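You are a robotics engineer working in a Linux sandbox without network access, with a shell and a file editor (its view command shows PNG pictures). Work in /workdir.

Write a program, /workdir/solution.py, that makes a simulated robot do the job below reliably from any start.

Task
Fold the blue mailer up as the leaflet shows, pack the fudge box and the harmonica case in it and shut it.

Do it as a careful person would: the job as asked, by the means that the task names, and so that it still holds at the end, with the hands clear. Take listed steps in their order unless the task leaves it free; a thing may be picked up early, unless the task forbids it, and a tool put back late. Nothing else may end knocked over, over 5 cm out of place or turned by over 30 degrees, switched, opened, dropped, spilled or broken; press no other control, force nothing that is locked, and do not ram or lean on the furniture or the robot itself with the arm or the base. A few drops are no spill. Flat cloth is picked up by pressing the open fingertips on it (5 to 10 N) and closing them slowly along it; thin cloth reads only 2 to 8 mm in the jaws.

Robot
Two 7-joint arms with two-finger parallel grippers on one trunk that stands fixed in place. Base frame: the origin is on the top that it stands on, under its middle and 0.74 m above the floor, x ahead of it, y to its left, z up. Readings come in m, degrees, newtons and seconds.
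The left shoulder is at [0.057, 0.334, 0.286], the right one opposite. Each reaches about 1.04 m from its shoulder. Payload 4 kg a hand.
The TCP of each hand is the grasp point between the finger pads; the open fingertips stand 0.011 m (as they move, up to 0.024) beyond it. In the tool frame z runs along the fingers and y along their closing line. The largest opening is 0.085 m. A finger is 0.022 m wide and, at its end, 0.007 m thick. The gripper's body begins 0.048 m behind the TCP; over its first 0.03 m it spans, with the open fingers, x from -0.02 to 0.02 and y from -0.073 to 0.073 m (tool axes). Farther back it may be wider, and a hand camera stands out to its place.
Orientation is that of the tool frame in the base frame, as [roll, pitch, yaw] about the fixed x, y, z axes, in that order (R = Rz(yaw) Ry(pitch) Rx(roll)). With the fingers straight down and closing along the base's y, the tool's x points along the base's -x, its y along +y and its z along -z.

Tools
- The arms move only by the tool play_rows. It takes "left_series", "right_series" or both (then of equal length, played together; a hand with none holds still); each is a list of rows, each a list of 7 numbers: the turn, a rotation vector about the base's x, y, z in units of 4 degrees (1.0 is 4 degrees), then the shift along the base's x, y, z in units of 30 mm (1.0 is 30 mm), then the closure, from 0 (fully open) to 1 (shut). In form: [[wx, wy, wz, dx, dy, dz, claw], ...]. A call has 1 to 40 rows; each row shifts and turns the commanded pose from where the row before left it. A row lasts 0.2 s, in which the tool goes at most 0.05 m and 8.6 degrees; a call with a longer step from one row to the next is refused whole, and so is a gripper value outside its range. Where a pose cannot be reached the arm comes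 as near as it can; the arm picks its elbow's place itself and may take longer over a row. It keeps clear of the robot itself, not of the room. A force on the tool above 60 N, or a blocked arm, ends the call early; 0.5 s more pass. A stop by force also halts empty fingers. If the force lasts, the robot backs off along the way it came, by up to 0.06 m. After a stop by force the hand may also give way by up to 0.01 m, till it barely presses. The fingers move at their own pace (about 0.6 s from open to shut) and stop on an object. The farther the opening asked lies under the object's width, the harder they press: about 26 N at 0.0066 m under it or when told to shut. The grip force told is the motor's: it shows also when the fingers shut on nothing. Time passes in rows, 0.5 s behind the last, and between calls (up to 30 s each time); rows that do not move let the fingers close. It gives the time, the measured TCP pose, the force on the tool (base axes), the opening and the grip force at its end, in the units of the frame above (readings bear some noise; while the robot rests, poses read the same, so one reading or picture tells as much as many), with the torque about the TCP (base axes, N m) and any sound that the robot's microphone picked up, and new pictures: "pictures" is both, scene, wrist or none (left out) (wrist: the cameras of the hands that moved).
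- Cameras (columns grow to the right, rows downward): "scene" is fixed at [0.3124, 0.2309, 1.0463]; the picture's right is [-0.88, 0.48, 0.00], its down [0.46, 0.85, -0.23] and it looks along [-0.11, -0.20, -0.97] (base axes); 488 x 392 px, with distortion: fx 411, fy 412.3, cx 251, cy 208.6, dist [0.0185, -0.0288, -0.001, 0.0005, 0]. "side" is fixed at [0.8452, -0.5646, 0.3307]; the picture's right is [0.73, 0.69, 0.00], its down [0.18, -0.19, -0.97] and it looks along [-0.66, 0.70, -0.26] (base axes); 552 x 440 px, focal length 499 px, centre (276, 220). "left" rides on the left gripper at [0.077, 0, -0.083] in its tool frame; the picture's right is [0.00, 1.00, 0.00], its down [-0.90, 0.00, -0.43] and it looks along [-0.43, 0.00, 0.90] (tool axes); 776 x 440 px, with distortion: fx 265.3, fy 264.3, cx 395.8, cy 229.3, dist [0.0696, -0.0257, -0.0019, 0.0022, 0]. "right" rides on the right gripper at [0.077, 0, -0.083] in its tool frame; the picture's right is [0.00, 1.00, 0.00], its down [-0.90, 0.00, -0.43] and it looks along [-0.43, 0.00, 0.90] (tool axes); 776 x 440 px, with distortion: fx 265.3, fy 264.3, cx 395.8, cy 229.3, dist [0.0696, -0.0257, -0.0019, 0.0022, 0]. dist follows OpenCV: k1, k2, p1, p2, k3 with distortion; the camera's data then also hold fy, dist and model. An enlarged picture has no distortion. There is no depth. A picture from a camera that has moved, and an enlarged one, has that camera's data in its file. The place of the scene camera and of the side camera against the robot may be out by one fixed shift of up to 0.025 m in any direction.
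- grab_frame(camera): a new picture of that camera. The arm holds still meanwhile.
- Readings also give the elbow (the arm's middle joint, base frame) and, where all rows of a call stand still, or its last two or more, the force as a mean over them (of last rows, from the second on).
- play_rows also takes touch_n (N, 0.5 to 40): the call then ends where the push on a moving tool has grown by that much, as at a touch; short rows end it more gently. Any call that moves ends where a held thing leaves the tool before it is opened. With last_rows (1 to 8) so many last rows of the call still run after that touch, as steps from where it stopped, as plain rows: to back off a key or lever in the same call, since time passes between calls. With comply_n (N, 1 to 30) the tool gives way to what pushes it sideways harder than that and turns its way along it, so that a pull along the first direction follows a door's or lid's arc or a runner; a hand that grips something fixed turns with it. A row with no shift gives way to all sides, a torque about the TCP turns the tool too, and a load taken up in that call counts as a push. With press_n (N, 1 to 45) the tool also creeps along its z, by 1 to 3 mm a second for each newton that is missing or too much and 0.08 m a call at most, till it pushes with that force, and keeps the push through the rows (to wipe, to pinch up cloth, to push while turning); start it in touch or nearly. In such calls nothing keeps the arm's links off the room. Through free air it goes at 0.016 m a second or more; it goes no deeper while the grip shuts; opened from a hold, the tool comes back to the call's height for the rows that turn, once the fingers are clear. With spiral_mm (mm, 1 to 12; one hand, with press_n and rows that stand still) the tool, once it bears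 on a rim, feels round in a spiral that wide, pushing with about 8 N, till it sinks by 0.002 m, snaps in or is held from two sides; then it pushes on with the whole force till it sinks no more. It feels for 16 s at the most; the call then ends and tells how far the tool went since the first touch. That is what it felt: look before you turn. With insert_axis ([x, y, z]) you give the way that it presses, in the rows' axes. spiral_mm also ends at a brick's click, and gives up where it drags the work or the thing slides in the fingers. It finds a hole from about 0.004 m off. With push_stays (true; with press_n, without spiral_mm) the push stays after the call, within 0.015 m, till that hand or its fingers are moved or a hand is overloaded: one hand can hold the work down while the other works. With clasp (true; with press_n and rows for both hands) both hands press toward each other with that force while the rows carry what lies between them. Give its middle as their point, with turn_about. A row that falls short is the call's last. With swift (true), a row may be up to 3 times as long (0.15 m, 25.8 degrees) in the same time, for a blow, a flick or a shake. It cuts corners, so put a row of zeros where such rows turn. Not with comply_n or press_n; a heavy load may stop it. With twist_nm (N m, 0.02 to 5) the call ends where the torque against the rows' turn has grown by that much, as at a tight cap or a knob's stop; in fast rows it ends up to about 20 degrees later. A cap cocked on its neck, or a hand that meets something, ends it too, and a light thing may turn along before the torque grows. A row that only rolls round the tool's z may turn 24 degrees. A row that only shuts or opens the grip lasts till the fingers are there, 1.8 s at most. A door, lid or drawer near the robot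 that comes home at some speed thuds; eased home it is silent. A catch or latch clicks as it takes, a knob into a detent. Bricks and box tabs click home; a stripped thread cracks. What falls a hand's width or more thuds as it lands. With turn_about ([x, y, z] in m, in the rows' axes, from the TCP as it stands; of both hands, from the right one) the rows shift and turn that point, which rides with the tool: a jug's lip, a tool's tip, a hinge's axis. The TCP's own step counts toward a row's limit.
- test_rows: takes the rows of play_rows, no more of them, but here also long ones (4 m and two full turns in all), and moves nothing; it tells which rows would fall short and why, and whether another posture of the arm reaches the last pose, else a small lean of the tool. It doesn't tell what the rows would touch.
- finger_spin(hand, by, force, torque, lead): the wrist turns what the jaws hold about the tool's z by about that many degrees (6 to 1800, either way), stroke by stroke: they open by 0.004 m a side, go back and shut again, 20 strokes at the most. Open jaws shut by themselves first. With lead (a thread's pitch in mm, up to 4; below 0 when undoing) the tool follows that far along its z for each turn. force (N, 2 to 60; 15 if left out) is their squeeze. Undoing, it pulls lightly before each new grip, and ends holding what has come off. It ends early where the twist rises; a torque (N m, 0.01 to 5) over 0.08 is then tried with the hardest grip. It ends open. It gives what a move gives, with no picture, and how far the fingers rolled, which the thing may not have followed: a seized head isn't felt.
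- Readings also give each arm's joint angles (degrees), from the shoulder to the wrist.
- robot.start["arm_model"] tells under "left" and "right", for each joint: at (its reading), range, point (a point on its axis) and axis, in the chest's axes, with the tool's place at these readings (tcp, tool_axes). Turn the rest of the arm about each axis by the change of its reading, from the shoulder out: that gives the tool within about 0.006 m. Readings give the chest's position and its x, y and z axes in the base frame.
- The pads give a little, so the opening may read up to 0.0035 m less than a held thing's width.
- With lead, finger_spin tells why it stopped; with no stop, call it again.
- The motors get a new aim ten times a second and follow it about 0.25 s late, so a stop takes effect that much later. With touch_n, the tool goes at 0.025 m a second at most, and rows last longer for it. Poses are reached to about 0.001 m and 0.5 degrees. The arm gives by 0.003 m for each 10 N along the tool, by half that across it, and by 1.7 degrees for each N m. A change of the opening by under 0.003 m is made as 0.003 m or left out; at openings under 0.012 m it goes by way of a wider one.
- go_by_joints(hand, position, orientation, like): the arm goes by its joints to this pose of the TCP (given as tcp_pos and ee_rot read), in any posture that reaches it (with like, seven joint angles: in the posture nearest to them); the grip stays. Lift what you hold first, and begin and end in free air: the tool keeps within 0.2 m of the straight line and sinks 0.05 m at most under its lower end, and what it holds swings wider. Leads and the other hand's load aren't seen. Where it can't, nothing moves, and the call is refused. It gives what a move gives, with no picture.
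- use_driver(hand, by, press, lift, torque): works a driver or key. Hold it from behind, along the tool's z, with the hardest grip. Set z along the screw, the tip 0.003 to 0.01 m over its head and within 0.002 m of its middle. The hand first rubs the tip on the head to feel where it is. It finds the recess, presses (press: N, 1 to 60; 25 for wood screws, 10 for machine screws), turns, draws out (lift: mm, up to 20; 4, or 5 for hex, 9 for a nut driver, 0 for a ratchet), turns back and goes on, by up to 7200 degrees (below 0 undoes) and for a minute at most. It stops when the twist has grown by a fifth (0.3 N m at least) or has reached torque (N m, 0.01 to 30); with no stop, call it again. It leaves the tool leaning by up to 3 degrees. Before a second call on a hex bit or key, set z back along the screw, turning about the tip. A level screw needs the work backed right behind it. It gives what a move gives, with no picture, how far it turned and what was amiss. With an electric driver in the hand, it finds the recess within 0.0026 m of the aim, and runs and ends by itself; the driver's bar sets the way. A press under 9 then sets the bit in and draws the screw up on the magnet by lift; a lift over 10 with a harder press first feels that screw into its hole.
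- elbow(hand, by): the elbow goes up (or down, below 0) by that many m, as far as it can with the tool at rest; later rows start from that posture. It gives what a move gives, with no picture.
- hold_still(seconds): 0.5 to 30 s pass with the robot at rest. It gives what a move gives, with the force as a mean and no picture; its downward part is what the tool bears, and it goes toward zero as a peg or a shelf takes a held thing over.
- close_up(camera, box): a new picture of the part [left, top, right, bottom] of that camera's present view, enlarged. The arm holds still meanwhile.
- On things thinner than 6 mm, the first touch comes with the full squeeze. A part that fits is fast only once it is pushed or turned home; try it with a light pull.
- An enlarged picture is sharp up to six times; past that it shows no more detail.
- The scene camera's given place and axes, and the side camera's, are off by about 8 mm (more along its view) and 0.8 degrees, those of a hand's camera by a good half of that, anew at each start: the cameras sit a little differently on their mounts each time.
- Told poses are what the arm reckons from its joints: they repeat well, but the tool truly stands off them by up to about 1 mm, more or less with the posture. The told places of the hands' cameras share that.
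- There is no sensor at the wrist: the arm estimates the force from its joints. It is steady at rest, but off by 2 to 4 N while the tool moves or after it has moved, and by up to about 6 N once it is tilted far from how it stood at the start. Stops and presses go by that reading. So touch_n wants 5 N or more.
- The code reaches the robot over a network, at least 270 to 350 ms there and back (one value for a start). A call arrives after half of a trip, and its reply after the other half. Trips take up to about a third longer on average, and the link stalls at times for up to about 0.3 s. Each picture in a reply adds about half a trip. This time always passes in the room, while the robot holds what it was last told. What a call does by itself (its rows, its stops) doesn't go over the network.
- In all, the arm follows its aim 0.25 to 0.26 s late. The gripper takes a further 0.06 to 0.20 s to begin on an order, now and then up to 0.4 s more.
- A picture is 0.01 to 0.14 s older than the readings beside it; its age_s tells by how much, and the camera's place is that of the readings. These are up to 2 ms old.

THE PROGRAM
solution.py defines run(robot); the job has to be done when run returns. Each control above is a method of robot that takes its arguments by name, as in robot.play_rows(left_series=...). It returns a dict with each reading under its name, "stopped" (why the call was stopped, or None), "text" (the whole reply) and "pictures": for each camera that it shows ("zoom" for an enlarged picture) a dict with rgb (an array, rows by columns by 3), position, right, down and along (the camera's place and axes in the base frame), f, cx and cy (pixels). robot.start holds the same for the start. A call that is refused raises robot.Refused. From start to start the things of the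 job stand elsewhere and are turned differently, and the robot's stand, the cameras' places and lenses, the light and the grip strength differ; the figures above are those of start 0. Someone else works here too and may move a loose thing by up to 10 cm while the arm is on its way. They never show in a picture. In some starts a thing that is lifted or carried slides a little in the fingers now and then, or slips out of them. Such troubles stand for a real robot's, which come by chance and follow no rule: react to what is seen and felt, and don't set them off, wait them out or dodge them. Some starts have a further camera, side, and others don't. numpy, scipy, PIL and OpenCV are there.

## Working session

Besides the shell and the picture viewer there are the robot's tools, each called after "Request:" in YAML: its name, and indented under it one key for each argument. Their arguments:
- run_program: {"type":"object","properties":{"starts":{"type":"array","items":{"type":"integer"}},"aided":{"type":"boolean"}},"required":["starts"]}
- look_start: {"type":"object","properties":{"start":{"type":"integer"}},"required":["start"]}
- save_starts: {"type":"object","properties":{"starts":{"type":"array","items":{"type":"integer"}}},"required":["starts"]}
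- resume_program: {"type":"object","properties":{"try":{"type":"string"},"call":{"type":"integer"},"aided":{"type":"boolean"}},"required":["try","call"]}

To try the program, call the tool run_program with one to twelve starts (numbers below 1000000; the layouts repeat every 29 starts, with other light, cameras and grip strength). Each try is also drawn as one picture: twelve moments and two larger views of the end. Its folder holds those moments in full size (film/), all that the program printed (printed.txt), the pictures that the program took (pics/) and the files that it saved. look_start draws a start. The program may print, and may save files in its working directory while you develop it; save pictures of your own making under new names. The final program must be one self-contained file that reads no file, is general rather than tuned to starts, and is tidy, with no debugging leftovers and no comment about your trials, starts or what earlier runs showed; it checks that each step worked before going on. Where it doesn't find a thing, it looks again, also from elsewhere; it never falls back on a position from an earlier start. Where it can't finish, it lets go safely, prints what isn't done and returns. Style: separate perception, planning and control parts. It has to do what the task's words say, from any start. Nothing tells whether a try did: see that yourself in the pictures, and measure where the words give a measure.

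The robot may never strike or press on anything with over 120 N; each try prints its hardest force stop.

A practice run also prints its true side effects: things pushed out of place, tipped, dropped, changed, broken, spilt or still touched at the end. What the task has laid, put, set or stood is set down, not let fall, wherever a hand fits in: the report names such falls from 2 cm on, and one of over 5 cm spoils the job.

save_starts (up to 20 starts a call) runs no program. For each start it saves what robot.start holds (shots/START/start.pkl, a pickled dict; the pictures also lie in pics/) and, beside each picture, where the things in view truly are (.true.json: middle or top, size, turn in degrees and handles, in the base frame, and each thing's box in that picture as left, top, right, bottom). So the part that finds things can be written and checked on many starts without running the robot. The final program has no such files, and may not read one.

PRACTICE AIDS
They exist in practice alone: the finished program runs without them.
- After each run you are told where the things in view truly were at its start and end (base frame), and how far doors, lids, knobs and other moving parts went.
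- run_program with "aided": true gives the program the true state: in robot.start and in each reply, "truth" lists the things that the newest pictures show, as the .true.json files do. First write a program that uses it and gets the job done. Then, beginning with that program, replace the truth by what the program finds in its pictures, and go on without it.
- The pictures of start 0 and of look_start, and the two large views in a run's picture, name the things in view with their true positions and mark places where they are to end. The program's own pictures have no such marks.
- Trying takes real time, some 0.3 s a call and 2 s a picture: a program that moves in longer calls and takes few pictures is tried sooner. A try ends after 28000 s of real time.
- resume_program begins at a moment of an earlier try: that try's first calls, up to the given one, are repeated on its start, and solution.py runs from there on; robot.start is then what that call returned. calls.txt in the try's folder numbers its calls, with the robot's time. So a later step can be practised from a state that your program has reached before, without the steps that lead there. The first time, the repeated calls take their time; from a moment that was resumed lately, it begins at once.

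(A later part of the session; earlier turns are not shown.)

```bash
cd /workdir && head -c 29000 src/c_planning.py
```

```text
# ================================================================================================ planning
# The paths with which a hand takes hold of the mailer and lets it go, and the thickness that it pinches.
Hold = namedtuple("Hold", "take leave thickness", defaults=[None])
# A way of shifting an item. The yaw of its two places is the heading of the grip.
Way = namedtuple("Way", "hand stand lean place goal path")


def interpolate(hand, start, path):
    """The poses that the hand passes, one for each row. It never rolls across the last joint's stop."""
    def heading(pose):
        return bearing(pose.wrist() - SHOULDER[hand]) + pose.roll(hand)

    steps = []
    for goal in path:
        shift, widening = goal.p - start.p, goal.opening - start.opening
        spin = np.degrees(Rotation.from_matrix(goal.axes @ start.axes.T).as_rotvec())
        if abs(spin[2]) > 60 and abs(heading(goal) - heading(start) - spin[2]) > 180:
            spin -= 360 * unit(spin)
        count = max(np.linalg.norm(shift) / min(0.2 * goal.speed, 0.049), np.linalg.norm(spin) / 8.4,
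                    abs(widening) / min(0.2 * goal.speed, 0.03))
        count = max(1, int(np.ceil(count - 1e-6)))
        for part in np.arange(1, count + 1) / count:
            axes = Rotation.from_rotvec(np.radians(spin * part)).as_matrix() @ start.axes
            steps.append(Pose(start.p + shift * part, axes, start.opening + widening * part, speed=1.0))
        steps += steps[-1:] * round(goal.pause / 0.2)
        start = goal
    return steps


class Side:
    """Waypoints of one hand in the frame of a thing; for the right hand x is mirrored, so x points to the hand's own side."""

    def __init__(self, place, hand="left"):
        self.place, self.hand = place, hand
        self.axes = turn(UP, place[2]) @ np.diag([SIGN[hand], 1.0, 1.0])

    def points(self, points):
        return on_table(self.place, np.multiply(points, (SIGN[self.hand], 1, 1)))

    def patch(self, xs, ys, z=0):
        return self.points(level_grid(np.linspace(*xs, 6), np.linspace(*ys, 6), z))

    def at(self, p, camera=FRONT, forward=0.0, outward=0.0, opening=0.0, finger=None, speed=200, pause=0.0):
        """The tool points down with its camera toward `camera`, and its wrist leans forward and outward by these angles.
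        At p is the middle of the fingertips, or the pad's edge of the finger on side `finger`. Lengths are in mm."""
        lean = turn(OUT, forward) @ turn(BACK, outward)
        z, x = self.axes @ lean @ -UP, self.axes @ lean @ camera
        axes = np.column_stack([x, np.cross(z, x), z])
        offset = vec(0, 0, tip_reach(opening * MM))
        if finger is not None:
            offset[1] = np.sign(axes[:, 1] @ self.axes @ finger) * opening * MM / 2
        return Pose(self.points(p) - axes @ offset, axes, opening * MM, speed * MM, pause)


def hand_beside(place):
    return "left" if place[1] > 0 else "right"


# ---- where the hands wait and look from
def survey_pose(hand, number=0):
    """High over the table: 0, 1 and 2 look at its middle in different ways, 3 at its far end on this side."""
    side = Side(vec(0.27, 0, 90), hand)
    return (side.at((140, 0, 340), forward=10, opening=85), side.at((160, 20, 240), IN, opening=85), over_flap(side),
            side.at((520, 50, 260), compass(-45), opening=85))[number]


def aside(hand):
    return Side(vec(0.27, 0, 90), hand).at((650, 0, 300), compass(-45), opening=85)


def waiting(side):
    return side.at((180, -70, 200), forward=10, opening=85)


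def over_flap(side):
    return side.at((135, 0, 200), OUT, opening=85)


def before_flap(side):
    return side.at((200, -130, 150), compass(-45), opening=85)


# ---- where the work is done
def work_place(edge):
    """Between the arms and well before the post, with most of the base on the table."""
    return vec(min(0.27, edge - 0.02), 0.01, 90)


def rim_margin(place, edge):
    """How far the rim of the front wall lies inside the table's edge, where the finger lifts it."""
    return edge - on_table(place, (40, FRONT_OUTLINE[0][1], 0))[0]


def opening_place(edge):
    """Where the front wall is lifted: with its rim well on the table or clear beyond it."""
    place = work_place(edge)
    margin = rim_margin(place, edge)
    return place + vec(margin - (min(margin, -0.028) if margin < 0.005 else max(margin, 0.038)), 0, 0)


def is_ready(place, edge):
    return is_near(place, opening_place(edge), 0.025, 10) and not -0.015 < rim_margin(place, edge) < 0.025


def drawn_out(place):
    """So far forward that the lid is out from under the post."""
    return vec(0.34, *place[1:])


class Room:
    """The part of the table that the blank and the fingers pass over on the way from one place to the work place."""
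    STEP, ORIGIN = 0.002, vec(-0.4, -0.8)

    def __init__(self, place, edge):
        ready, work = opening_place(edge), work_place(edge)
        stops = [place, vec(*ready[:2], place[2]), ready, work, drawn_out(work)]
        shapes = [on_table(between, BLANK) for start, end in zip(stops, stops[1:]) for between in np.linspace(start, end, 20)]
        shapes += [on_table(work, [(-x, -y, 0), (x, -y, 0), (x, y, 0), (-x, y, 0)]) for x, y in ((250, 60), (175, 120))]
        free = np.ones((600, 800), np.uint8)
        for shape in shapes:
            cv2.fillPoly(free, [self.cells(shape)[:, ::-1].copy()], 0)
        self.distance = cv2.distanceTransform(free, cv2.DIST_L2, 5) * self.STEP

    def cells(self, points):
        return np.clip(np.round((points[..., :2] - self.ORIGIN) / self.STEP), 0, (599, 799)).astype(np.int32)

    def gap(self, item, place):
        top = level_grid(np.linspace(-0.5, 0.5, 13) * item.length, np.linspace(-0.5, 0.5, 3) * item.width, 0)
        return self.distance[tuple(self.cells(on_table(place, top)).reshape(-1, 2).T)].min()


def parking_places(hand, edge):
    """Places before this hand's column, lengthwise toward it, the handiest first."""
    for y in (0.32, 0.35, 0.38, 0.41):
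        place = vec(min(0.265, edge - 0.045), SIGN[hand] * y, 0)
        yield vec(*place[:2], bearing(place - SHOULDER[hand]))


def staging_place(side):
    """Beside the box, far enough from the shoulder for an upright grip."""
    return vec(*side.points((170, 2, 0))[:2], side.place[2] - 90)


# ---- holding the mailer
def press(side, spot, force=35, high=0.12, **stance):
    """Comes down on the card and bears on it."""
    pose = side.at((*spot, CARD), **stance)
    return [pose.at_height(high), pose.at_height(0.012), pose.at_height(0.002 - force / STIFFNESS, speed=0.04, pause=0.2)]


def press_hold(side, spot, **stance):
    path = press(side, spot, **stance)
    return Hold(path, [path[0], waiting(side)])


def hold_base(side):
    return press_hold(side, (0, 38), force=32, camera=BACK, forward=-12, opening=85)


def hold_flap(side):
    return press_hold(side, (202, 15), forward=15)


def hold_flap_root(side):
    return press_hold(side, (100, 12), high=0.1, forward=15, opening=60)


def hold_between_ears(side):
    """Like hold_flap_root, but it leaves the front wall room to be bent far over."""
    stance = dict(forward=6, opening=60)
    way = [side.at(p, **stance) for p in ((140, -10, 130), (95, 0, 100), (95, 0, 30), (95, 24, 20))]
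    return Hold(way + press(side, (95, 24), high=0.02, **stance), way[::-1] + [waiting(side)])


def hold_ears(side):
    """Draws each ear in, which sets its wall upright, then pinches both and bears down."""
    def at(y, z, opening, x=85.5, **pace):
        return side.at((x, y, z), forward=22, opening=opening, **pace)

    shut, ajar = dict(speed=100, pause=0.6), dict(speed=100, pause=0.2)
    back = [at(20, 110, 50, 90), at(20, 28, 50, 90), at(20, 28, 0, **shut), at(13, 12, 0, speed=40, pause=0.8), at(13, 12, 30, **ajar)]
    front = [at(-12, 28, 30), at(-12, 28, 0, **shut), at(-4, 12, 0, speed=40, pause=0.8), at(-4, 12, 30, **ajar)]
    both = [at(6, 12, 30, speed=60, pause=0.6), at(6, 12, 0, **shut), at(6, -3, 0, speed=40)]
    return Hold(back + front + both, [at(6, 8, 0, pause=0.6), at(6, 8, 30, pause=0.4), at(6, 108, 30)], CARD)


def hold_side_wall(side):
    def at(y, z, opening, **pace):
        return side.at((85, y, z), forward=24, opening=opening, **pace)

    return Hold([side.at((110, -60, 130), forward=24, opening=35), at(-28, 85, 35), at(-8, 44, 35, speed=80),
                 at(-8, 44, 0, speed=60, pause=0.6), at(-8, 39, 0, speed=30)],
                [at(-8, 43, 0), at(-8, 43, 35, speed=80, pause=0.2), at(-30, 90, 35), side.at((140, -70, 140), forward=25), waiting(side)],
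                3 * CARD)


def slide_box(hand, place, goal):
    """Takes the box along by the side wall that this hand pinches."""
    stops = np.linspace(place, place + vec(*(goal - place)[:2], wrap(goal[2] - place[2])), 4)
    return [hold_side_wall(Side(stop, hand)).take[-1].shifted(0.004 * UP, speed=0.05, pause=0.2) for stop in stops]


def hold_rim(side):
    """Bears on the side wall's top, clear of the closing lid."""
    def at(z, **pace):
        return side.at((92, 8, z), compass(-30), forward=30, outward=20, **pace)

    return Hold([at(120), at(78), at(60, speed=30)], [at(78, speed=60), at(120), waiting(side)])


def drag(place, edge):
    """For each hand that takes part, the paths down onto the flat blank and on with it toward the opening place.
    Fingertips slip on card for about half the way, so they aim beyond it. Turning takes both hands."""
    goal = opening_place(edge)
    error = vec(*(goal - place)[:2], wrap(goal[2] - place[2]))
    far = np.hypot(*error[:2]) > 0.03
    stroke = 1.7 * error * (1, 1, 0 if far else 1)
    stroke /= max(1, np.hypot(*stroke[:2]) / 0.15, abs(stroke[2]) / 35)
    paths = {}
    for hand in [OTHER[hand_beside(place)]] if far else HANDS:
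        spot = (0 if far else 105, max(0, (goal[0] - edge) / MM + 55))
        poses = [press(Side(place + part * stroke, hand), spot, force=14, high=0.06, forward=10) for part in np.linspace(-0.25, 0.75, 5)]
        paths[hand] = poses[0], [down.shifted(speed=0.06) for _, _, down in poses[1:]] + [poses[-1][-1], poses[-1][0]]
    return paths


# ---- front and back wall
def lift_front(side):
    """One finger bears against the front wall's rim and takes it up along its arc."""
    def rim(angle, radius, dz=0, **pace):
        return side.at((40, -54 - radius * cos(angle), radius * sin(angle) + dz), OUT, forward=6, opening=55, finger=FRONT, **pace)

    return ([rim(0, 72, 60), rim(0, 72, 12, pause=0.6), rim(0, 72, -2.5, speed=30), rim(0, 57, -2.5, speed=20)]
            + [rim(angle, 57, dz, speed=40) for angle, dz in ((5, -2.5), (15, -2), (30, -2))]
            + [rim(50, 57, -2, speed=40, pause=1.0), rim(35, 62), rim(25, 80), rim(25, 80, 50)])


def bend_front(side, farthest, pause):
    """The shut fingers get behind the raised front wall and bend it over."""
    def at(angle, radius=50, dz=0, **pace):
        return side.at((30, -62 - radius * cos(angle), radius * sin(angle) + 1 + dz), forward=20, **pace)

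    over = [at(angle, radius, speed=55) for angle, radius in ((20, 58), (35, 54), (50, 52), (70, 50), (90, 50), (105, 50), (120, 50), (130, 50))]
    rest = 0.5 * farthest - 10
    back = [at(angle, 52, speed=80) for angle in np.linspace(farthest - 10, rest, 5)]
    return [at(20, 85, 50), at(9, 80), at(9, 68, pause=0.6)] + over + [at(farthest, speed=30, pause=pause)] + back + [at(rest, 52, 70)]


def front_grip(side, opening=0, lean=0, up=38, tilt=0, **pace):
    """Pinches the front wall `up` mm above its foot, while the base is tilted about the back wall's crease."""
    p = (45, 54 - 108 * cos(tilt) - up * sin(lean), 108 * sin(tilt) + up * cos(lean) + 1.5)
    return side.at(p, OUT, forward=lean, opening=opening, **pace)


def pinch_front(side):
    return [front_grip(side, 45, 25, 100), front_grip(side, 45, 25, speed=80), front_grip(side, 20, 25, speed=60),
            front_grip(side, 0, 25, speed=50, pause=0.6), front_grip(side, 0, 8)]


def hold_back_wall(side):
    stance = dict(camera=BACK, forward=-10)
    return Hold([side.at((65, 108, 40), **stance)] + press(side, (65, 108), force=30, high=0.03, **stance),
                [side.at((65, 108, 30), **stance), side.at((85, 108, 150), BACK), side.at((200, 0, 180), IN, forward=15)])


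def swing_base(side):
    """The lid lies under the post, so the back wall is creased by swinging the base up against it."""
    up = [front_grip(side, lean=lean, tilt=tilt, speed=80) for tilt, lean in ((10, 5), (20, 0), (30, 0), (45, 0), (60, 0), (75, 0), (86, 0))]
    return up + [front_grip(side, tilt=99, speed=40, pause=4.4)] + [front_grip(side, tilt=tilt, speed=80) for tilt in (85, 70, 55)]


def free_lid(side):
    """Draws the blank forward till the lid springs up, and lays it back."""
    far = Side(drawn_out(side.place), side.hand)
    return ([front_grip(far, tilt=tilt, speed=100) for tilt in (55, 40, 25, 12)]
            + [front_grip(side, tilt=8, speed=80), front_grip(side, lean=10, speed=50)])


def leave_front(side):
    return [front_grip(side, 0, 30), front_grip(side, 50, 40, speed=60), front_grip(side, 50, 40, 100)]


def bend_back(side):
    """The shut fingers get behind the lid, follow it down to the back wall and bend that far over."""
    def at(angle, radius=None, dz=0, **pace):
        y, z = (226 * cos(angle), 226 * sin(angle) - 22) if radius is None else (radius * cos(angle), radius * sin(angle))
        return side.at((50, 66 + y, z + dz), compass(-45), **pace)

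    way = [at(angle, speed=80) for angle in (60, 75, 90)]
    way += [at(angle, radius, speed=80) for angle, radius in ((105, 204), (120, 200), (132, 190), (133, 120), (132, 60))]
    return ([side.at((60, -40, 230), compass(-45), forward=10), at(50, dz=70), at(35, dz=85), at(35, pause=0.6), at(45, speed=80)]
            + way + [at(140, 58, speed=40), at(147, 56, speed=30, pause=4.4)]
            + [pose.shifted(speed=0.1) for pose in way[:1:-1]] + [at(70), at(70, dz=70), side.at((80, -60, 270), compass(-45), forward=10)])


# ---- ears and side walls
def bend_front_ear(side):
    def at(fold, z=9, radius=39, **pace):
        p = (85 + radius * cos(fold) + 11 * sin(fold), -56 + radius * sin(fold) - 11 * cos(fold), z)
        return side.at(p, compass(90 + max(fold, 10)), (24 if fold < 90 else 16) * cos(fold), 18 * sin(max(fold, 0)), **pace)

    return ([side.at((140, -100, 100), IN, forward=20), at(-60, 85, 55), at(-60, 9, 55), at(-30)]
            + [at(fold, speed=60) for fold in (0, 20, 45, 70, 95, 120, 135)] + [at(148, speed=40, pause=3.8)]
            + [at(fold, speed=80) for fold in (135, 120, 95, 65)] + [at(65, 110, pause=0.4)])


def bend_back_ear(side):
    def at(p, lean, **pace):
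        return side.at(p, compass(-45), 0.75 * lean, 0.6 * lean, **pace)

    def ear(fold, lean, z, **pace):
        return at((85 + 39 * cos(fold) + 11 * sin(fold), 59 - 39 * sin(fold) + 11 * cos(fold), z), lean, **pace)

    way = ((0, 42, 28), (20, 40, 28), (45, 35, 28), (70, 30, 31), (95, 22, 31), (115, 20, 28), (130, 18, 17))
    back = ((130, 18, 16), (115, 20, 28), (95, 22, 32), (70, 25, 32))
    return ([at((150, -20, 110), 25), at((165, 40, 60), 38), at((158, 100, 28), 42), at((118, 100, 28), 42, speed=60, pause=0.6)]
            + [ear(*stop, speed=60) for stop in way] + [ear(148, 15, 10, speed=40, pause=3.8)]
            + [ear(*stop, speed=80) for stop in back] + [at((130, 10, 35), 25), at((140, 0, 100), 15)])


def raise_side_wall(side):
    """Lifts the inner wall by its rim, pinches it and pulls the outer wall upright with it."""
    def at(x, z, opening=55, finger=OUT, forward=10, outward=0, **pace):
        return side.at((x, -3, z), FRONT, forward, outward, opening, finger, **pace)

    def rim(angle, radius, dz=0, **pace):
        return at(158 + radius * cos(angle), radius * sin(angle) + dz, forward=12, outward=5, **pace)

    def held(angle, opening=0, **pace):
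        return at(88.2 + 71.5 * cos(angle), 44 + 64 * sin(angle), opening, None, **pace)

    return ([at(200, 120), rim(0, 75, 60), rim(0, 75).at_height(0.008), rim(0, 75, speed=30).at_height(-0.0025),
             rim(0, 58, speed=20).at_height(-0.0025, pause=0.6)]
            + [rim(angle, radius, speed=40) for angle, radius in ((5, 58), (15, 58), (30, 58), (50, 59))]
            + [rim(65, 61, speed=40, pause=1.0), rim(50, 70, speed=80), rim(35, 80), rim(25, 80, -24, pause=0.8)]
            + [rim(angle, 66, -22, speed=50) for angle in (27, 37, 50, 70)]
            + [at(162, 44, speed=50, pause=0.8), at(162, 44, 14, speed=60), held(0, speed=40, pause=0.8)],
            [held(angle, speed=60) for angle in (15, 30, 45, 60, 75)]
            + [held(89, speed=40, pause=2.8), held(70, speed=80), held(55, speed=80), held(55, 30, pause=0.4), at(140, 130, 30, None, speed=80)])


def roll_side_wall(side):
    """The inner finger sweeps the inner wall over the ears and down; the outer one keeps the outer wall upright."""
    def at(x, z, opening, y=28, forward=36, speed=60, pause=0.0):
        return side.at((x, y, z), forward=forward, opening=opening, finger=IN, speed=speed, pause=pause)

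    return [at(180, 135, 30, 0, 15, 200), at(180, 92, 30, 10, speed=200), at(140, 95, 40), at(105, 102, 55), at(80, 99, 65),
            at(62, 84, 65, pause=0.8), at(59, 72, 65), at(58, 58, 65, pause=0.8), at(58, 54, 32, speed=30), at(58, 40, 32, speed=40),
            at(60, 27, 30, speed=40, pause=0.8), astride(side, 22, 16, 20), astride(side, 14, 16, 20)]


def astride(side, z, opening, speed=100, pause=0.0):
    """The fingers on both faces of the rolled wall; between them the links bear on its top."""
    return side.at((84, 28, z), forward=36, opening=opening, speed=speed, pause=pause)


def leave_side_wall(side):
    return [astride(side, 22, 0, pause=0.6), astride(side, 22, 30, 200, 0.4), side.at((84, 8, 122), forward=36, opening=30)]


# ---- lid
def on_lid(angle, distance, behind=0.0):
    """y and z of a point of the lid, which is upright at 0 degrees and shut at 90."""
    return LID_HINGE + distance * vec(-sin(angle), cos(angle)) + behind * vec(cos(angle), sin(angle))


def on_tuck(angle, fold, distance, behind=0.0):
    return on_lid(angle, LID_DEPTH) + on_lid(angle + fold, distance, behind) - LID_HINGE


def bend_wing(side):
    def at(p, forward, outward, **pace):
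        return side.at(p, compass(-45), forward, outward, **pace)

    def wing(fold, lid, forward, outward, **pace):
        p = (77 + 42 * cos(fold) + 11 * sin(fold), *on_lid(lid, 50, 11 * cos(fold) - 42 * sin(fold)))
        return at(p, forward, outward, **pace)

    way = ((0, 0, 28, 25), (20, 8, 28, 25), (45, 8, 28, 23), (70, 4, 28, 20), (95, 0, 30, 18), (120, -4, 32, 16), (145, -8, 32, 15))
    return ([at((165, 0, 130), 28, 22), at((165, 85, 120), 28, 25), at((122, 85, 118), 28, 25, speed=80, pause=0.6)]
            + [wing(*stop, speed=60) for stop in way] + [wing(176, -20, 32, 15, speed=40, pause=3.8)]
            + [wing(*stop, speed=80) for stop in way[:2:-1]] + [at((140, -30, 130), 28, 15)])


def crease_tuck(side):
    """The path to the pinch on the tuck, and the one that bends it over while the lid leans back."""
    def at(lid, fold, opening=0, distance=25, **pace):
        return side.at((35, *on_tuck(lid, fold, distance)), IN, lid + fold, 15, opening, **pace)

    return ([side.at((120, -10, 260), compass(-120), forward=10, opening=60), at(-8, 0, 60, 90), at(-8, 0, 60, speed=80),
             at(-8, 0, speed=60, pause=0.6)],
            [at(lid, fold, speed=60) for lid, fold in np.linspace((-8, 0), (-42, 108), 9)[1:]] + [at(-42, 108, pause=3.8)]
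            + [at(lid, fold, speed=80) for lid, fold in np.linspace((-42, 108), (-24, 62), 4)[1:]]
            + [at(-24, 62, 40, speed=80), at(-24, 62, 40, 90), side.at((170, -40, 240), forward=15, opening=40)])


def close_lid(side):
    """One finger brings the lid down; the other bends the tuck under and leads it in behind the front wall."""
    def one(lid, distance, forward=0, opening=85, dz=0, **pace):
        y, z = on_lid(lid, distance, CARD / 2)
        return side.at((28, y, z + dz), IN, forward, 12, opening, BACK, **pace)

    def both(lid, fold, distance, down_tuck, speed):
        span = on_lid(lid, distance, CARD / 2) - on_tuck(lid, fold, down_tuck, CARD / 2)
        return one(lid, distance, bearing(span), np.linalg.norm(span), speed=speed)

    return ([side.at((120, -10, 260), compass(-120), opening=85), one(-38, 112, dz=80), one(-38, 112, speed=80, pause=0.6)]
            + [one(lid, distance, speed=80) for lid, distance in ((-20, 95), (0, 92), (15, 90), (30, 88))]
            + [one(42, 86, -8, speed=60), one(52, 84, -10, speed=60), one(52, 84, -10, 55, speed=60, pause=0.8)]
            + [both(52, *stop, 40) for stop in ((68, 80, 40), (85, 72, 40), (100, 65, 39), (110, 62, 38))]
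            + [both(52, 110, 62, 38, 40).shifted(pause=0.8)]
            + [both(*stop, 30) for stop in ((57, 109, 62, 34), (63, 107, 63, 28), (71, 103, 66, 21))]
            + [both(71, 103, 66, 21, 30).shifted(pause=0.8), one(73, 68, 10, 65, speed=40), one(78, 78, 5, 75, speed=40),
               one(84, 85, 0, 75, speed=40), one(90, 85, 0, 75, -2, speed=20, pause=3.8), one(90, 85, 0, 75, 15, speed=30),
               one(90, 85, 0, 75, 90), waiting(side)])


def push_back(side, distance):
    """The open fingers push the shut box toward the robot by its front wall."""
    def at(y, z, **pace):
        return side.at((0, y, z), forward=25, opening=85, **pace)

    return [at(-130, 150), at(-100, 18), at(-78, 18, speed=60), at(distance / MM - 70, 18, speed=30, pause=0.4), at(-100, 18), at(-130, 150)]


# ---- the items
def item_grip(item, place, lean, gap=-6, dz=0, back=0, **pace):
    """Fingers on the item's long sides, `gap` mm wider than it; the wrist leans toward the item's heading."""
    pose = Side(place).at((0, 0, 3 + 11 * sin(lean) + dz if lean else 12 + dz), OUT, outward=lean, opening=item.width + gap, **pace)
    return pose.shifted(-pose.axes[:, 2] * back * MM, pause=pose.pause)


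def over_item(item, place, lean):
    return item_grip(item, place, lean, 22, back=110)


def carry(item, place, goal, lean, edge):
    """Low over the table, round the column of the arm on that side."""
    column = SHOULDER[hand_beside(goal)]

    def polar(place):
        offset = place[:2] - column[:2]
        return vec(np.linalg.norm(offset), bearing(offset), place[2])

    start, end = polar(place), polar(goal)
    end[2] = start[2] + end[1] - start[1] + wrap(end[2] - end[1] - start[2] + start[1])
    way = []
    for radius, angle, yaw in np.linspace(start, end, 9):
        x, y, _ = column + radius * compass(angle)
        way.append(vec(min(x, max(edge - 0.03, place[0], goal[0])), y, yaw))
    return [item_grip(item, where, lean, dz=15, speed=80) for where in way]


def item_balls(item, place):
    reach = (item.length - item.width) / 2 + 5
    return rod(*on_table(place, [(-reach, 0, 0), (reach, 0, 0)]), (item.width / 2 + 3) * MM)


def box_balls(place):
    """The room that the folded box takes with its lid open."""
    lines = [(68, y, 48, 23) for y in (-35, -12, 12, 35)] + [(50, 50, 110, 45), (50, 85, 160, 45), (45, 80, 200, 45)]
    return np.vstack([rod(*on_table(place, [(-x, y, z), (x, y, z)]), radius * MM) for x, y, z, radius in lines])


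def is_passable(hand, poses, obstacles):
    for pose in poses:
        elbow = pose.elbow(hand)
        balls = np.vstack([pose.balls(), rod(elbow, pose.wrist(), 0.048), rod(elbow, (elbow + SHOULDER[hand]) / 2, 0.05)])
        gap = np.min(cdist(balls[:, :3], obstacles[:, :3]) - balls[:, 3:] - obstacles[:, 3])
        if gap < 0.006 or not 0.258 < np.linalg.norm(pose.wrist() - SHOULDER[hand]) < 0.715 or abs(pose.roll(hand)) > 150:
            return False
    return True


def arm_balls(hand, pose):
    return np.vstack([rod(SHOULDER[hand], pose.elbow(hand), 0.06), rod(pose.elbow(hand), pose.wrist(), 0.06), pose.balls()])


def ways_to_shift(stands, item, place, goal, edge, obstacles):
    """The ways in which the item can be taken to the goal, the most upright grips first.
    `stands` has for each hand that may do it the poses of both hands beforehand."""
    for lean, hand, turns in itertools.product(range(0, 49, 3), stands, itertools.product((0, 180), repeat=2)):
        here, there = (vec(*where[:2], wrap(where[2] + half_turn)) for where, half_turn in zip((place, goal), turns))
        path = [over_item(item, here, lean), item_grip(item, here, lean, 22), *carry(item, here, there, lean, edge),
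                item_grip(item, there, lean), over_item(item, there, lean)]
        around = np.vstack([obstacles, arm_balls(OTHER[hand], stands[hand][OTHER[hand]])])
        if is_passable(hand, path, around) and is_passable(hand, interpolate(hand, stands[hand][hand], path[:1]), around):
            yield Way(hand, stands[hand], lean, here, there, path)


def into_box(side, item, place, depth):
    """The paths that bring the item over the box, down into it till the fingertips are at height `depth`, and the hand out again."""
    def at(z, y=0, gap=-6, **pace):
        return side.at((0, y, z), IN, opening=item.width + gap, **pace)

    return ([item_grip(item, place, 0, dz=103, speed=100), side.at((110, -25, 115), compass(-120), opening=item.width - 6, speed=100),
             at(115, -20, speed=100), at(80, -6, speed=80)],
            [at(depth + 8, speed=60), at(depth, speed=30)],
            [at(depth, gap=4, speed=40, pause=0.8), at(80, -6, 4, speed=80), at(120, -30, 4), waiting(side)])
```

```bash
cd /workdir && tail -c +29001 src/c_planning.py; cat src/d_control.py
```

```text
# ================================================================================================ control
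class Hands:
    """Plays waypoints on both arms and keeps track of what they were last told."""

    def __init__(self, robot):
        self.robot, self.reply, self.sounds = robot, robot.start, ""
        self.aim = {hand: self.measured(hand) for hand in HANDS}

    def measured(self, hand):
        axes = Rotation.from_euler("xyz", self.reply[hand + "_ee_rot"], degrees=True).as_matrix()
        return Pose(self.reply[hand + "_tcp_pos"], axes, float(np.clip(self.reply[hand + "_opening"], 0, MAX_OPENING)))

    def opening(self, hand):
        return self.reply[hand + "_opening"] / MM

    def force(self, hand):
        return np.array(self.reply[hand + "_ft_force"], float)

    def elbow(self, hand):
        return np.array(self.reply[hand + "_elbow"], float)

    def resync(self):
        """A call that ends early leaves both arms aimed at where they stand."""
        for hand in HANDS:
            self.aim[hand] = self.measured(hand).shifted(opening=self.aim[hand].opening)

    @staticmethod
    def rows(poses):
        return [[*(np.degrees(Rotation.from_matrix(after.axes @ before.axes.T).as_rotvec()) / 4).tolist(),
                 *((after.p - before.p) / 0.03).tolist(), float(np.clip(1 - after.opening / MAX_OPENING, 0, 1))]
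                for before, after in zip(poses, poses[1:])]

    def can_play(self, hand, path):
        poses = [self.aim[hand]] + interpolate(hand, self.aim[hand], [pose.shifted(speed=1.0) for pose in path])
        picks = np.unique(np.linspace(0, len(poses) - 1, 41).round().astype(int))
        reply = self.robot.test_rows(**{hand + "_series": self.rows([poses[k] for k in picks])})
        return "short by" not in reply["text"]

    def paired(self, paths):
        """Equally many steps for both hands. A hand without a path gets steps too, so that it keeps any push."""
        steps = {hand: interpolate(hand, self.aim[hand], paths[hand] or [self.aim[hand]]) for hand in HANDS}
        count = max(len(poses) for poses in steps.values())
        return {hand: poses + poses[-1:] * (count - len(poses)) for hand, poses in steps.items()}

    def move(self, left=(), right=(), carrying=False, **options):
        """Plays a path on either hand or both. Returns whether a touch that was asked for ended it."""
        steps, self.sounds = self.paired({"left": left, "right": right}), ""
        while steps["left"]:
            played = min(len(steps["left"]), 40)
            series = {hand + "_series": self.rows([self.aim[hand]] + steps[hand][:played]) for hand in HANDS}
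            self.reply = self.robot.play_rows(**series, **options)
            self.sounds += " ".join(re.findall(r"heard: (.*)", self.reply["text"])) + " "
            self.aim = {hand: steps[hand][played - 1].shifted(speed=0.2) for hand in HANDS}
            stopped = self.reply["stopped"] or ("out of reach" if "out of reach" in self.reply["text"] else "")
            if not stopped:
                steps = {hand: poses[played:] for hand, poses in steps.items()}
                continue
            self.resync()
            if "as was asked" in stopped:
                return True
            require("left the tool" in stopped and not carrying, stopped.split(";")[0])
            row = re.search(r"row (\d+)", stopped)
            played = min(int(row.group(1)), played) if row else played
            steps = self.paired({hand: poses[played - 1:] for hand, poses in steps.items()})
        return False

    def move_one(self, hand, path, **options):
        return self.move(**{hand: path}, **options)

    def go_by_joints(self, hand, goal):
        """Brings the arm to the pose with its elbow up."""
        heading = bearing(goal.wrist() - SHOULDER[hand])
        self.reply = self.robot.go_by_joints(
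            hand=hand, position=goal.p.tolist(), like=[-heading, 5, 0, 100, 0, 80, -goal.roll(hand)],
            orientation=Rotation.from_matrix(goal.axes).as_euler("xyz", degrees=True).tolist())
        self.resync()
        require(not self.reply["stopped"], "the arm was stopped")
        self.aim[hand] = goal.shifted(opening=self.aim[hand].opening)
```

```bash
cd /workdir && cat src/e_job.py
```

```text
# ================================================================================================ the job
class Job:
    """The steps in the leaflet's order. Each one checks its result and raises Trouble if that is not there."""

    def __init__(self, robot):
        self.robot = robot
        self.hands = Hands(robot)
        self.eyes = Eyes(robot, self.hands)
        self.place = self.edge = None       # of the mailer; x of the table's front edge
        self.items = {}                     # where each item was last seen
        self.holds = {}                     # for each hand that holds the mailer: its plan and the path to let go
        self.carried = {}                   # the item that a hand has taken

    def steps(self):
        return [("laying the blank ready", self.lay_ready), ("lifting the front wall", self.open_front),
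                ("creasing the back wall", self.crease_back), ("standing the back wall up", self.stand_back),
                ("standing the front wall up", self.stand_front),
                *((f"turning in the {hand} ears", lambda hand=hand: self.turn_ears(hand)) for hand in HANDS),
                *((f"rolling in the {hand} side wall", lambda hand=hand: self.fold_side(hand)) for hand in HANDS),
                *((f"turning in the {hand} lid wing", lambda hand=hand: self.turn_wing(hand)) for hand in HANDS),
                ("creasing the tuck", self.bend_tuck),
                ("packing the fudge box", lambda: self.pack(FUDGE, 24)),
                ("packing the harmonica case", lambda: self.pack(HARMONICA, 37)),
                ("shutting the lid", self.shut), ("pushing the box back from the table's edge", self.secure)]

    def run(self):
        steps = self.steps()
        for number, (name, step) in enumerate(steps):
            if not self.attempt(name, step):
                print("Not done: " + ", ".join(name for name, _ in steps[number:]) + ".")
                return

    def attempt(self, name, step, tries=4):
        for number in range(tries):
            try:
                if number and self.place is not None:
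                    self.locate_anew()
                step()
                return True
            except (Trouble, self.robot.Refused) as trouble:
                print(f"Trouble in {name}: {trouble}")
                self.withdraw()
        return False

    # ---- hands
    def side(self, hand):
        return Side(self.place, hand)

    def hold(self, hand, plan):
        """This hand holds the mailer as `plan` says; then the other one lets go."""
        if hand not in self.holds or self.holds[hand][0] is not plan:
            self.let_go(hand)
            take, leave, thickness = plan(self.side(hand))
            self.hands.move_one(hand, take)
            if thickness:
                self.require_pinch(hand, "the wall", thickness)
            self.holds[hand] = plan, leave
        self.let_go(OTHER[hand])

    def let_go(self, hand):
        if hand in self.holds:
            self.hands.move_one(hand, self.holds.pop(hand)[1])

    def is_pinching(self, hand, thickness):
        return -1.2 - thickness / 15 < self.hands.opening(hand) - thickness < 4.5

    def require_pinch(self, hand, what, thickness=CARD):
        require(self.is_pinching(hand, thickness), f"{what} is not between the fingers")

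    def withdraw(self):
        """Sets down what is carried, opens both hands and takes them up and away."""
        self.holds.clear()
        for hand in HANDS:
            try:
                item = self.carried.pop(hand, None)
                if item and self.is_pinching(hand, item.width):
                    self.hands.move_one(hand, [self.hands.aim[hand].at_height(0.002, speed=0.05)], touch_n=10)
                here = self.hands.measured(hand)
                wide = min(item.width * MM + 0.008 if item else here.opening + 0.025, MAX_OPENING)
                self.hands.move_one(hand, [here.shifted(opening=wide, pause=0.6), here.shifted(UP * max(0.02, 0.24 - here.p[2]), opening=wide, speed=0.08)])
                self.hands.move_one(hand, [survey_pose(hand)])
            except (Trouble, self.robot.Refused) as trouble:
                print(f"Trouble in withdrawing the {hand} hand: {trouble}")

    # ---- looking
    def look(self, hand, pose):
        self.hands.move_one(hand, [pose])
        return self.eyes.view(hand)

    def look_with_both(self, pose_of):
        self.hands.move(*([pose_of(hand)] for hand in HANDS))
        return [self.eyes.view(hand) for hand in HANDS]

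    def settle(self, place, share, least=0.45):
        require(share > least, "the mailer is not where it was")
        self.place = place

    def locate(self, sights, reach=0.024, least=0.45):
        self.settle(*fit_place(sights, search_near(sights, self.place, reach), 0.006), least)

    def locate_by_flap(self, hand):
        view = self.look(hand, over_flap(self.side(hand)))
        self.locate([(view, flat_edges(FLAP_OUTLINE, [SIGN[hand]]))])
        return view

    def locate_box(self):
        views = self.look_with_both(lambda hand: waiting(self.side(hand)))
        self.locate([(view, box_edges(view, self.place)) for view in views], 0.04)
        return views

    def ready_box(self):
        """Lets go of the folded box and finds it. If it has left the work place, slides it back by a side wall."""
        for hand in HANDS:
            self.let_go(hand)
        self.locate_box()
        goal = work_place(self.edge)
        if not is_near(self.place, goal, 0.025, 8):
            hand = hand_beside(self.place)
            self.hold(hand, hold_side_wall)
            self.hands.move_one(hand, slide_box(hand, self.place, goal))
            self.place = goal
            self.holds[hand] = None, hold_side_wall(self.side(hand)).leave
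            self.let_go(hand)
            self.locate_box()

    def locate_anew(self):
        """Searches widely for the mailer, however far it is folded."""
        views = self.look_with_both(survey_pose)
        self.locate([(view, edges) for view in views for edges in (flat_edges(FLAP_OUTLINE), box_edges(view, self.place))], 0.12, 0.2)

    def require_bare(self, view, points, what):
        require(view.blue_share(points) < 0.3, f"{what} has not stayed up")

    def find_blank(self, views, calibrate=False):
        sights = [(view, flat_edges(HALF_BLANK)) for view in views]
        rough, _ = fit_place(sights, search_blank(views), 0.02)
        self.settle(*fit_place(sights, rough, 0.008, calibrate))

    def find_items(self, items, views=()):
        """Looks from one place after another till all these items are seen on the table."""
        looks = [lambda: list(views)] + [lambda number=number: self.look_with_both(lambda hand: survey_pose(hand, number)) for number in (0, 1, 0, 3, 0)]
        for look in looks + [lambda: [self.eyes.view("scene")]]:
            views = look()
            for item in list(items) if views else ():
                place = find_item(views, item, ((self.edge - 0.05) / 2, 0), ((self.edge + 0.05) / 2, 0.56))
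                if place is not None:
                    self.items[item] = place
                    items = [other for other in items if other != item]
            if not items:
                return
        raise Trouble(f"the {items[0].name} is not to be seen")

    # ---- making ready
    def survey(self):
        """Finds the flat blank. Seeing it in several ways also tells how each camera sits on its hand."""
        views = [view for number in (2, 0, 1) for view in self.look_with_both(lambda hand: survey_pose(hand, number))]
        self.find_blank(views, calibrate=True)
        return views[2:]

    def take_stock(self):
        for hand in sorted(HANDS, key=lambda hand: SIGN[hand] * self.hands.aim[hand].p[1]):
            self.hands.go_by_joints(hand, survey_pose(hand))
        views = self.survey()
        self.edge = table_edge(views[2:])
        self.find_items(ITEMS, views)

    def lay_ready(self):
        """Takes the items out of the way and slides the blank to where both hands can work on it."""
        self.take_stock()
        for _ in range(20):
            room, ready = Room(self.place, self.edge), is_ready(self.place, self.edge)
            hindering = [item for item in ITEMS if room.gap(item, self.items[item]) < 0.008 or ready and not self.is_handy(item)]
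            if hindering:
                self.park(hindering[0], room)
            elif ready:
                self.survey()
                self.hold_blank()
                return
            else:
                self.slide_blank()
            self.find_blank(self.look_with_both(survey_pose))
        raise Trouble("the blank does not come to its place")

    def hold_blank(self):
        self.hands.move(*([before_flap(self.side(hand))] for hand in HANDS))
        self.hold("right", hold_base)
        self.locate([(self.eyes.view("left"), flat_edges(HALF_BLANK))])

    def slide_blank(self):
        paths = drag(self.place, self.edge)
        self.hands.move(**{hand: paths[hand][0][:1] if hand in paths else [aside(hand)] for hand in HANDS})
        self.hands.move(**{hand: down[1:] for hand, (down, _) in paths.items()})
        self.hands.move(**{hand: on + [survey_pose(hand)] for hand, (_, on) in paths.items()})

    def ways(self, item, goal, stands, obstacles=STAND):
        others = [item_balls(other, place) for other, place in self.items.items() if other != item]
        return ways_to_shift(stands, item, self.items[item], goal, self.edge, np.vstack([obstacles, *others]))

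    def ways_to_stage(self, item, box):
        hand = hand_beside(self.items[item])
        stands = {hand: {hand: waiting(Side(box, hand)), OTHER[hand]: aside(OTHER[hand])}}
        return self.ways(item, staging_place(Side(box, hand)), stands, np.vstack([STAND, box_balls(box)]))

    def is_handy(self, item):
        """Whether the item can be fetched with ease from where it lies once the box stands."""
        way = next(self.ways_to_stage(item, work_place(self.edge)), None)
        return way is not None and way.lean <= 30

    def park(self, item, room):
        hand = hand_beside(self.items[item])
        goal = next((place for place in parking_places(hand, self.edge) if room.gap(item, place) > 0.015), None)
        require(goal is not None, f"there is no room for the {item.name}")
        stands = {each: {each: survey_pose(each), OTHER[each]: aside(OTHER[each])} for each in (hand, OTHER[hand])}
        self.shift(item, lambda: self.ways(item, goal, stands))

    # ---- the items
    def sight_item(self, hand, item, place, lean):
        """A close look from right over the item, and from higher up if need be. Returns its place, with the heading kept."""
        for back in (110, 190):
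            seen = find_item([self.look(hand, item_grip(item, place, lean, 22, back=back))], item, place[:2], (0.11, 0.11))
            if seen is not None:
                self.items[item] = aligned(seen, place)
                return self.items[item]
        self.hands.move_one(hand, [survey_pose(hand)])
        self.find_items([item])
        raise Trouble(f"the {item.name} is not where it was")

    def grip_item(self, hand, item, place, lean):
        del self.items[item]
        self.hands.move_one(hand, [over_item(item, place, lean), item_grip(item, place, lean, 22, back=28)])
        require(not self.hands.move_one(hand, [item_grip(item, place, lean, 22, speed=25)], touch_n=12), f"the fingers met the {item.name}")
        self.hands.move_one(hand, [item_grip(item, place, lean, speed=60, pause=0.6)])
        self.require_pinch(hand, f"the {item.name}", item.width)
        self.carried[hand] = item

    def shift(self, item, ways):
        """Sets the item down at another place on the table, in the first of the `ways` that the arm can go."""
        for _ in range(3):
            way = next((way for way in ways() if self.try_way(way)), None)
            require(way is not None, f"the {item.name} cannot be reached")
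            place = self.sight_item(way.hand, item, way.place, way.lean)
            if is_near(place, way.place, 0.008, 5):
                break
        hand, lean, goal = way.hand, way.lean, way.goal
        self.grip_item(hand, item, place, lean)
        self.hands.move_one(hand, carry(item, place, goal, lean, self.edge), carrying=True)
        self.hands.move_one(hand, [item_grip(item, goal, lean, speed=25)], carrying=True, touch_n=10)
        here = self.hands.aim[hand]
        self.hands.move_one(hand, [here.shifted(opening=(item.width + 22) * MM, speed=0.06, pause=0.4), over_item(item, goal, lean)])
        self.items[self.carried.pop(hand)] = goal
        self.hands.move_one(hand, [way.stand[hand]])

    def try_way(self, way):
        for hand in (OTHER[way.hand], way.hand):
            if np.linalg.norm(self.hands.aim[hand].p - way.stand[hand].p) > 0.005:
                self.hands.move_one(hand, [way.stand[hand]])
        return self.hands.can_play(way.hand, way.path)

    def pack(self, item, depth):
        """Lays the item in the box, with the fingertips `depth` mm over the table."""
        self.ready_box()
        if item not in self.items:
            if self.is_packed("right", item):
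                return
            self.find_items([item])
        hand = hand_beside(self.items[item])
        side = self.side(hand)
        if not is_near(aligned(self.items[item], staging_place(side)), staging_place(side), 0.015, 15):
            self.shift(item, lambda: self.ways_to_stage(item, self.place))
        place = self.sight_item(hand, item, staging_place(side), 0)
        require(is_near(place, staging_place(side), 0.025, 25), f"the {item.name} has been moved")
        self.grip_item(hand, item, place, 0)
        over, down, away = into_box(side, item, place, depth)
        self.hands.move_one(hand, over + down, carrying=True)
        self.hands.move_one(hand, away)
        del self.carried[hand]
        require(self.is_packed(hand, item), f"the {item.name} is not in the box")

    def is_packed(self, hand, item):
        """Looks into the box from several places, as the item may glare."""
        side = self.side(hand)
        views = (self.look(hand, side.at((x, y, 230), opening=85, forward=-8)) for x, y in ((0, -10), (35, -40), (-35, -40)))
        packed = any(share_inside(view, item, self.place) > 0.15 for view in views)
        self.hands.move_one(hand, [waiting(side)])
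        return packed

    # ---- folding
    def open_front(self):
        if not self.holds:
            self.hold_blank()
        side = self.side("left")
        self.hands.move(left=lift_front(side) + bend_front(side, 130, 0.8))
        self.require_bare(self.look("left", before_flap(side)), side.patch((30, 80), (-114, -102)), "the front wall")

    def crease_back(self):
        self.hold("right", hold_base)
        self.hands.move(left=pinch_front(self.side("left")))
        self.require_pinch("left", "the front wall")
        del self.holds["right"]
        self.hands.move(right=[self.hands.aim["right"].shifted(0.03 * UP)])
        self.place = work_place(self.edge)
        side = self.side("left")
        take, leave, _ = hold_back_wall(self.side("right"))
        self.hands.move(left=[front_grip(side, lean=8, speed=60)], right=take[:1])
        self.hands.move(right=take[1:])
        self.hands.move(left=swing_base(side))
        self.require_pinch("left", "the front wall")
        self.hands.move(right=leave)
        self.hands.move(left=free_lid(side))
        self.hold("right", hold_flap)
        self.hands.move(left=leave_front(side))
        self.require_bare(self.locate_by_flap("left"), side.patch((112, 128), (170, 192)), "the lid")

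    def stand_back(self):
        self.hold("right", hold_flap)
        side = self.side("left")
        self.hands.move(left=bend_back(side))
        self.require_bare(self.locate_by_flap("left"), side.patch((88, 110), (92, 98)), "the back wall")

    def stand_front(self):
        self.hold("right", hold_between_ears)
        side = self.side("left")
        self.hands.move(left=[side.at((120, -140, 150), forward=20)] + bend_front(side, 149, 4.4))
        self.require_bare(self.locate_by_flap("left"), side.patch((88, 110), (-101, -95)), "the front wall")

    def turn_ears(self, hand):
        self.hold(OTHER[hand], hold_between_ears if hand == "left" else hold_flap_root)
        self.locate_by_flap(hand)
        side = self.side(hand)
        self.hands.move_one(hand, [waiting(side)] + bend_front_ear(side) + bend_back_ear(side))
        view = self.locate_by_flap(hand)
        for name, ys in (("front", (-74, -64)), ("back", (64, 74))):
            self.require_bare(view, side.patch((98, 114), ys), f"the {name} ear")

    def fold_side(self, hand):
        if hand == "left":
            self.hold("right", hold_ears)
        elif "left" not in self.holds:
            self.hold("left", hold_side_wall)
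        self.let_go(hand)
        self.locate_by_flap(hand)
        side = self.side(hand)
        to_pinch, upright = raise_side_wall(side)
        self.hands.move_one(hand, to_pinch)
        self.require_pinch(hand, "the inner wall")
        self.hands.move_one(hand, upright + roll_side_wall(side))
        self.seat(side)

    def seat(self, side):
        """Squeezes the rolled wall, bears down on it and lets it spring open under that load, till both tabs click into their slots."""
        hand, clicks = side.hand, self.hands.sounds.count("click")
        for push in (34, 34, 38, 42, 46, 46):
            self.hands.move_one(hand, [astride(side, 14, 14, 30), astride(side, 14, 0, pause=0.8)])
            clicks += self.hands.sounds.count("click")
            z = 14 - np.clip((push - self.hands.force(hand)[2]) / 2.3, 4, 15)
            self.hands.move_one(hand, [astride(side, z, 0, 25, pause=0.4), astride(side, z - 1, 13, pause=0.8)])
            clicks += self.hands.sounds.count("click")
            if clicks >= 2:
                self.hands.move_one(hand, [astride(side, z + 2, 13), astride(side, z + 2, 0, pause=0.8)])
                self.holds[hand] = None, leave_side_wall(side)
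                return
        raise Trouble("the tabs have not clicked")

    def turn_wing(self, hand):
        if hand == "left" or not self.holds:
            self.ready_box()
        self.hold(OTHER[hand], hold_side_wall)
        side = self.side(hand)
        self.hands.move_one(hand, bend_wing(side))
        self.require_bare(self.look(hand, over_flap(side)), side.patch((108, 124), (66, 74), 125), "the wing")
        self.hands.move_one(hand, [waiting(side)])

    def bend_tuck(self):
        if not self.holds:
            self.ready_box()
        self.hold("left", hold_side_wall)
        to_pinch, over = crease_tuck(self.side("right"))
        self.hands.move(right=to_pinch)
        self.require_pinch("right", "the tuck")
        self.hands.move(right=over)

    def shut(self):
        self.ready_box()
        self.hold("left", hold_rim)
        self.hands.move(right=close_lid(self.side("right")))
        self.let_go("left")
        self.robot.hold_still(seconds=3)
        require(max(stray_blue(view, self.place) for view in self.locate_box()) < 0.03, "the lid has not stayed shut")

    def secure(self):
        overhang = on_table(self.place, (0, BOX[0, 1], 0))[0] - self.edge
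        if overhang > 0:
            self.hands.move(left=[Side(self.place).at((260, -70, 220), forward=10, opening=85)],
                            right=push_back(self.side("right"), overhang + 0.01))
            self.place = self.place - vec(overhang + 0.01, 0, 0)
            self.locate_box()


def run(robot):
    Job(robot).run()
```

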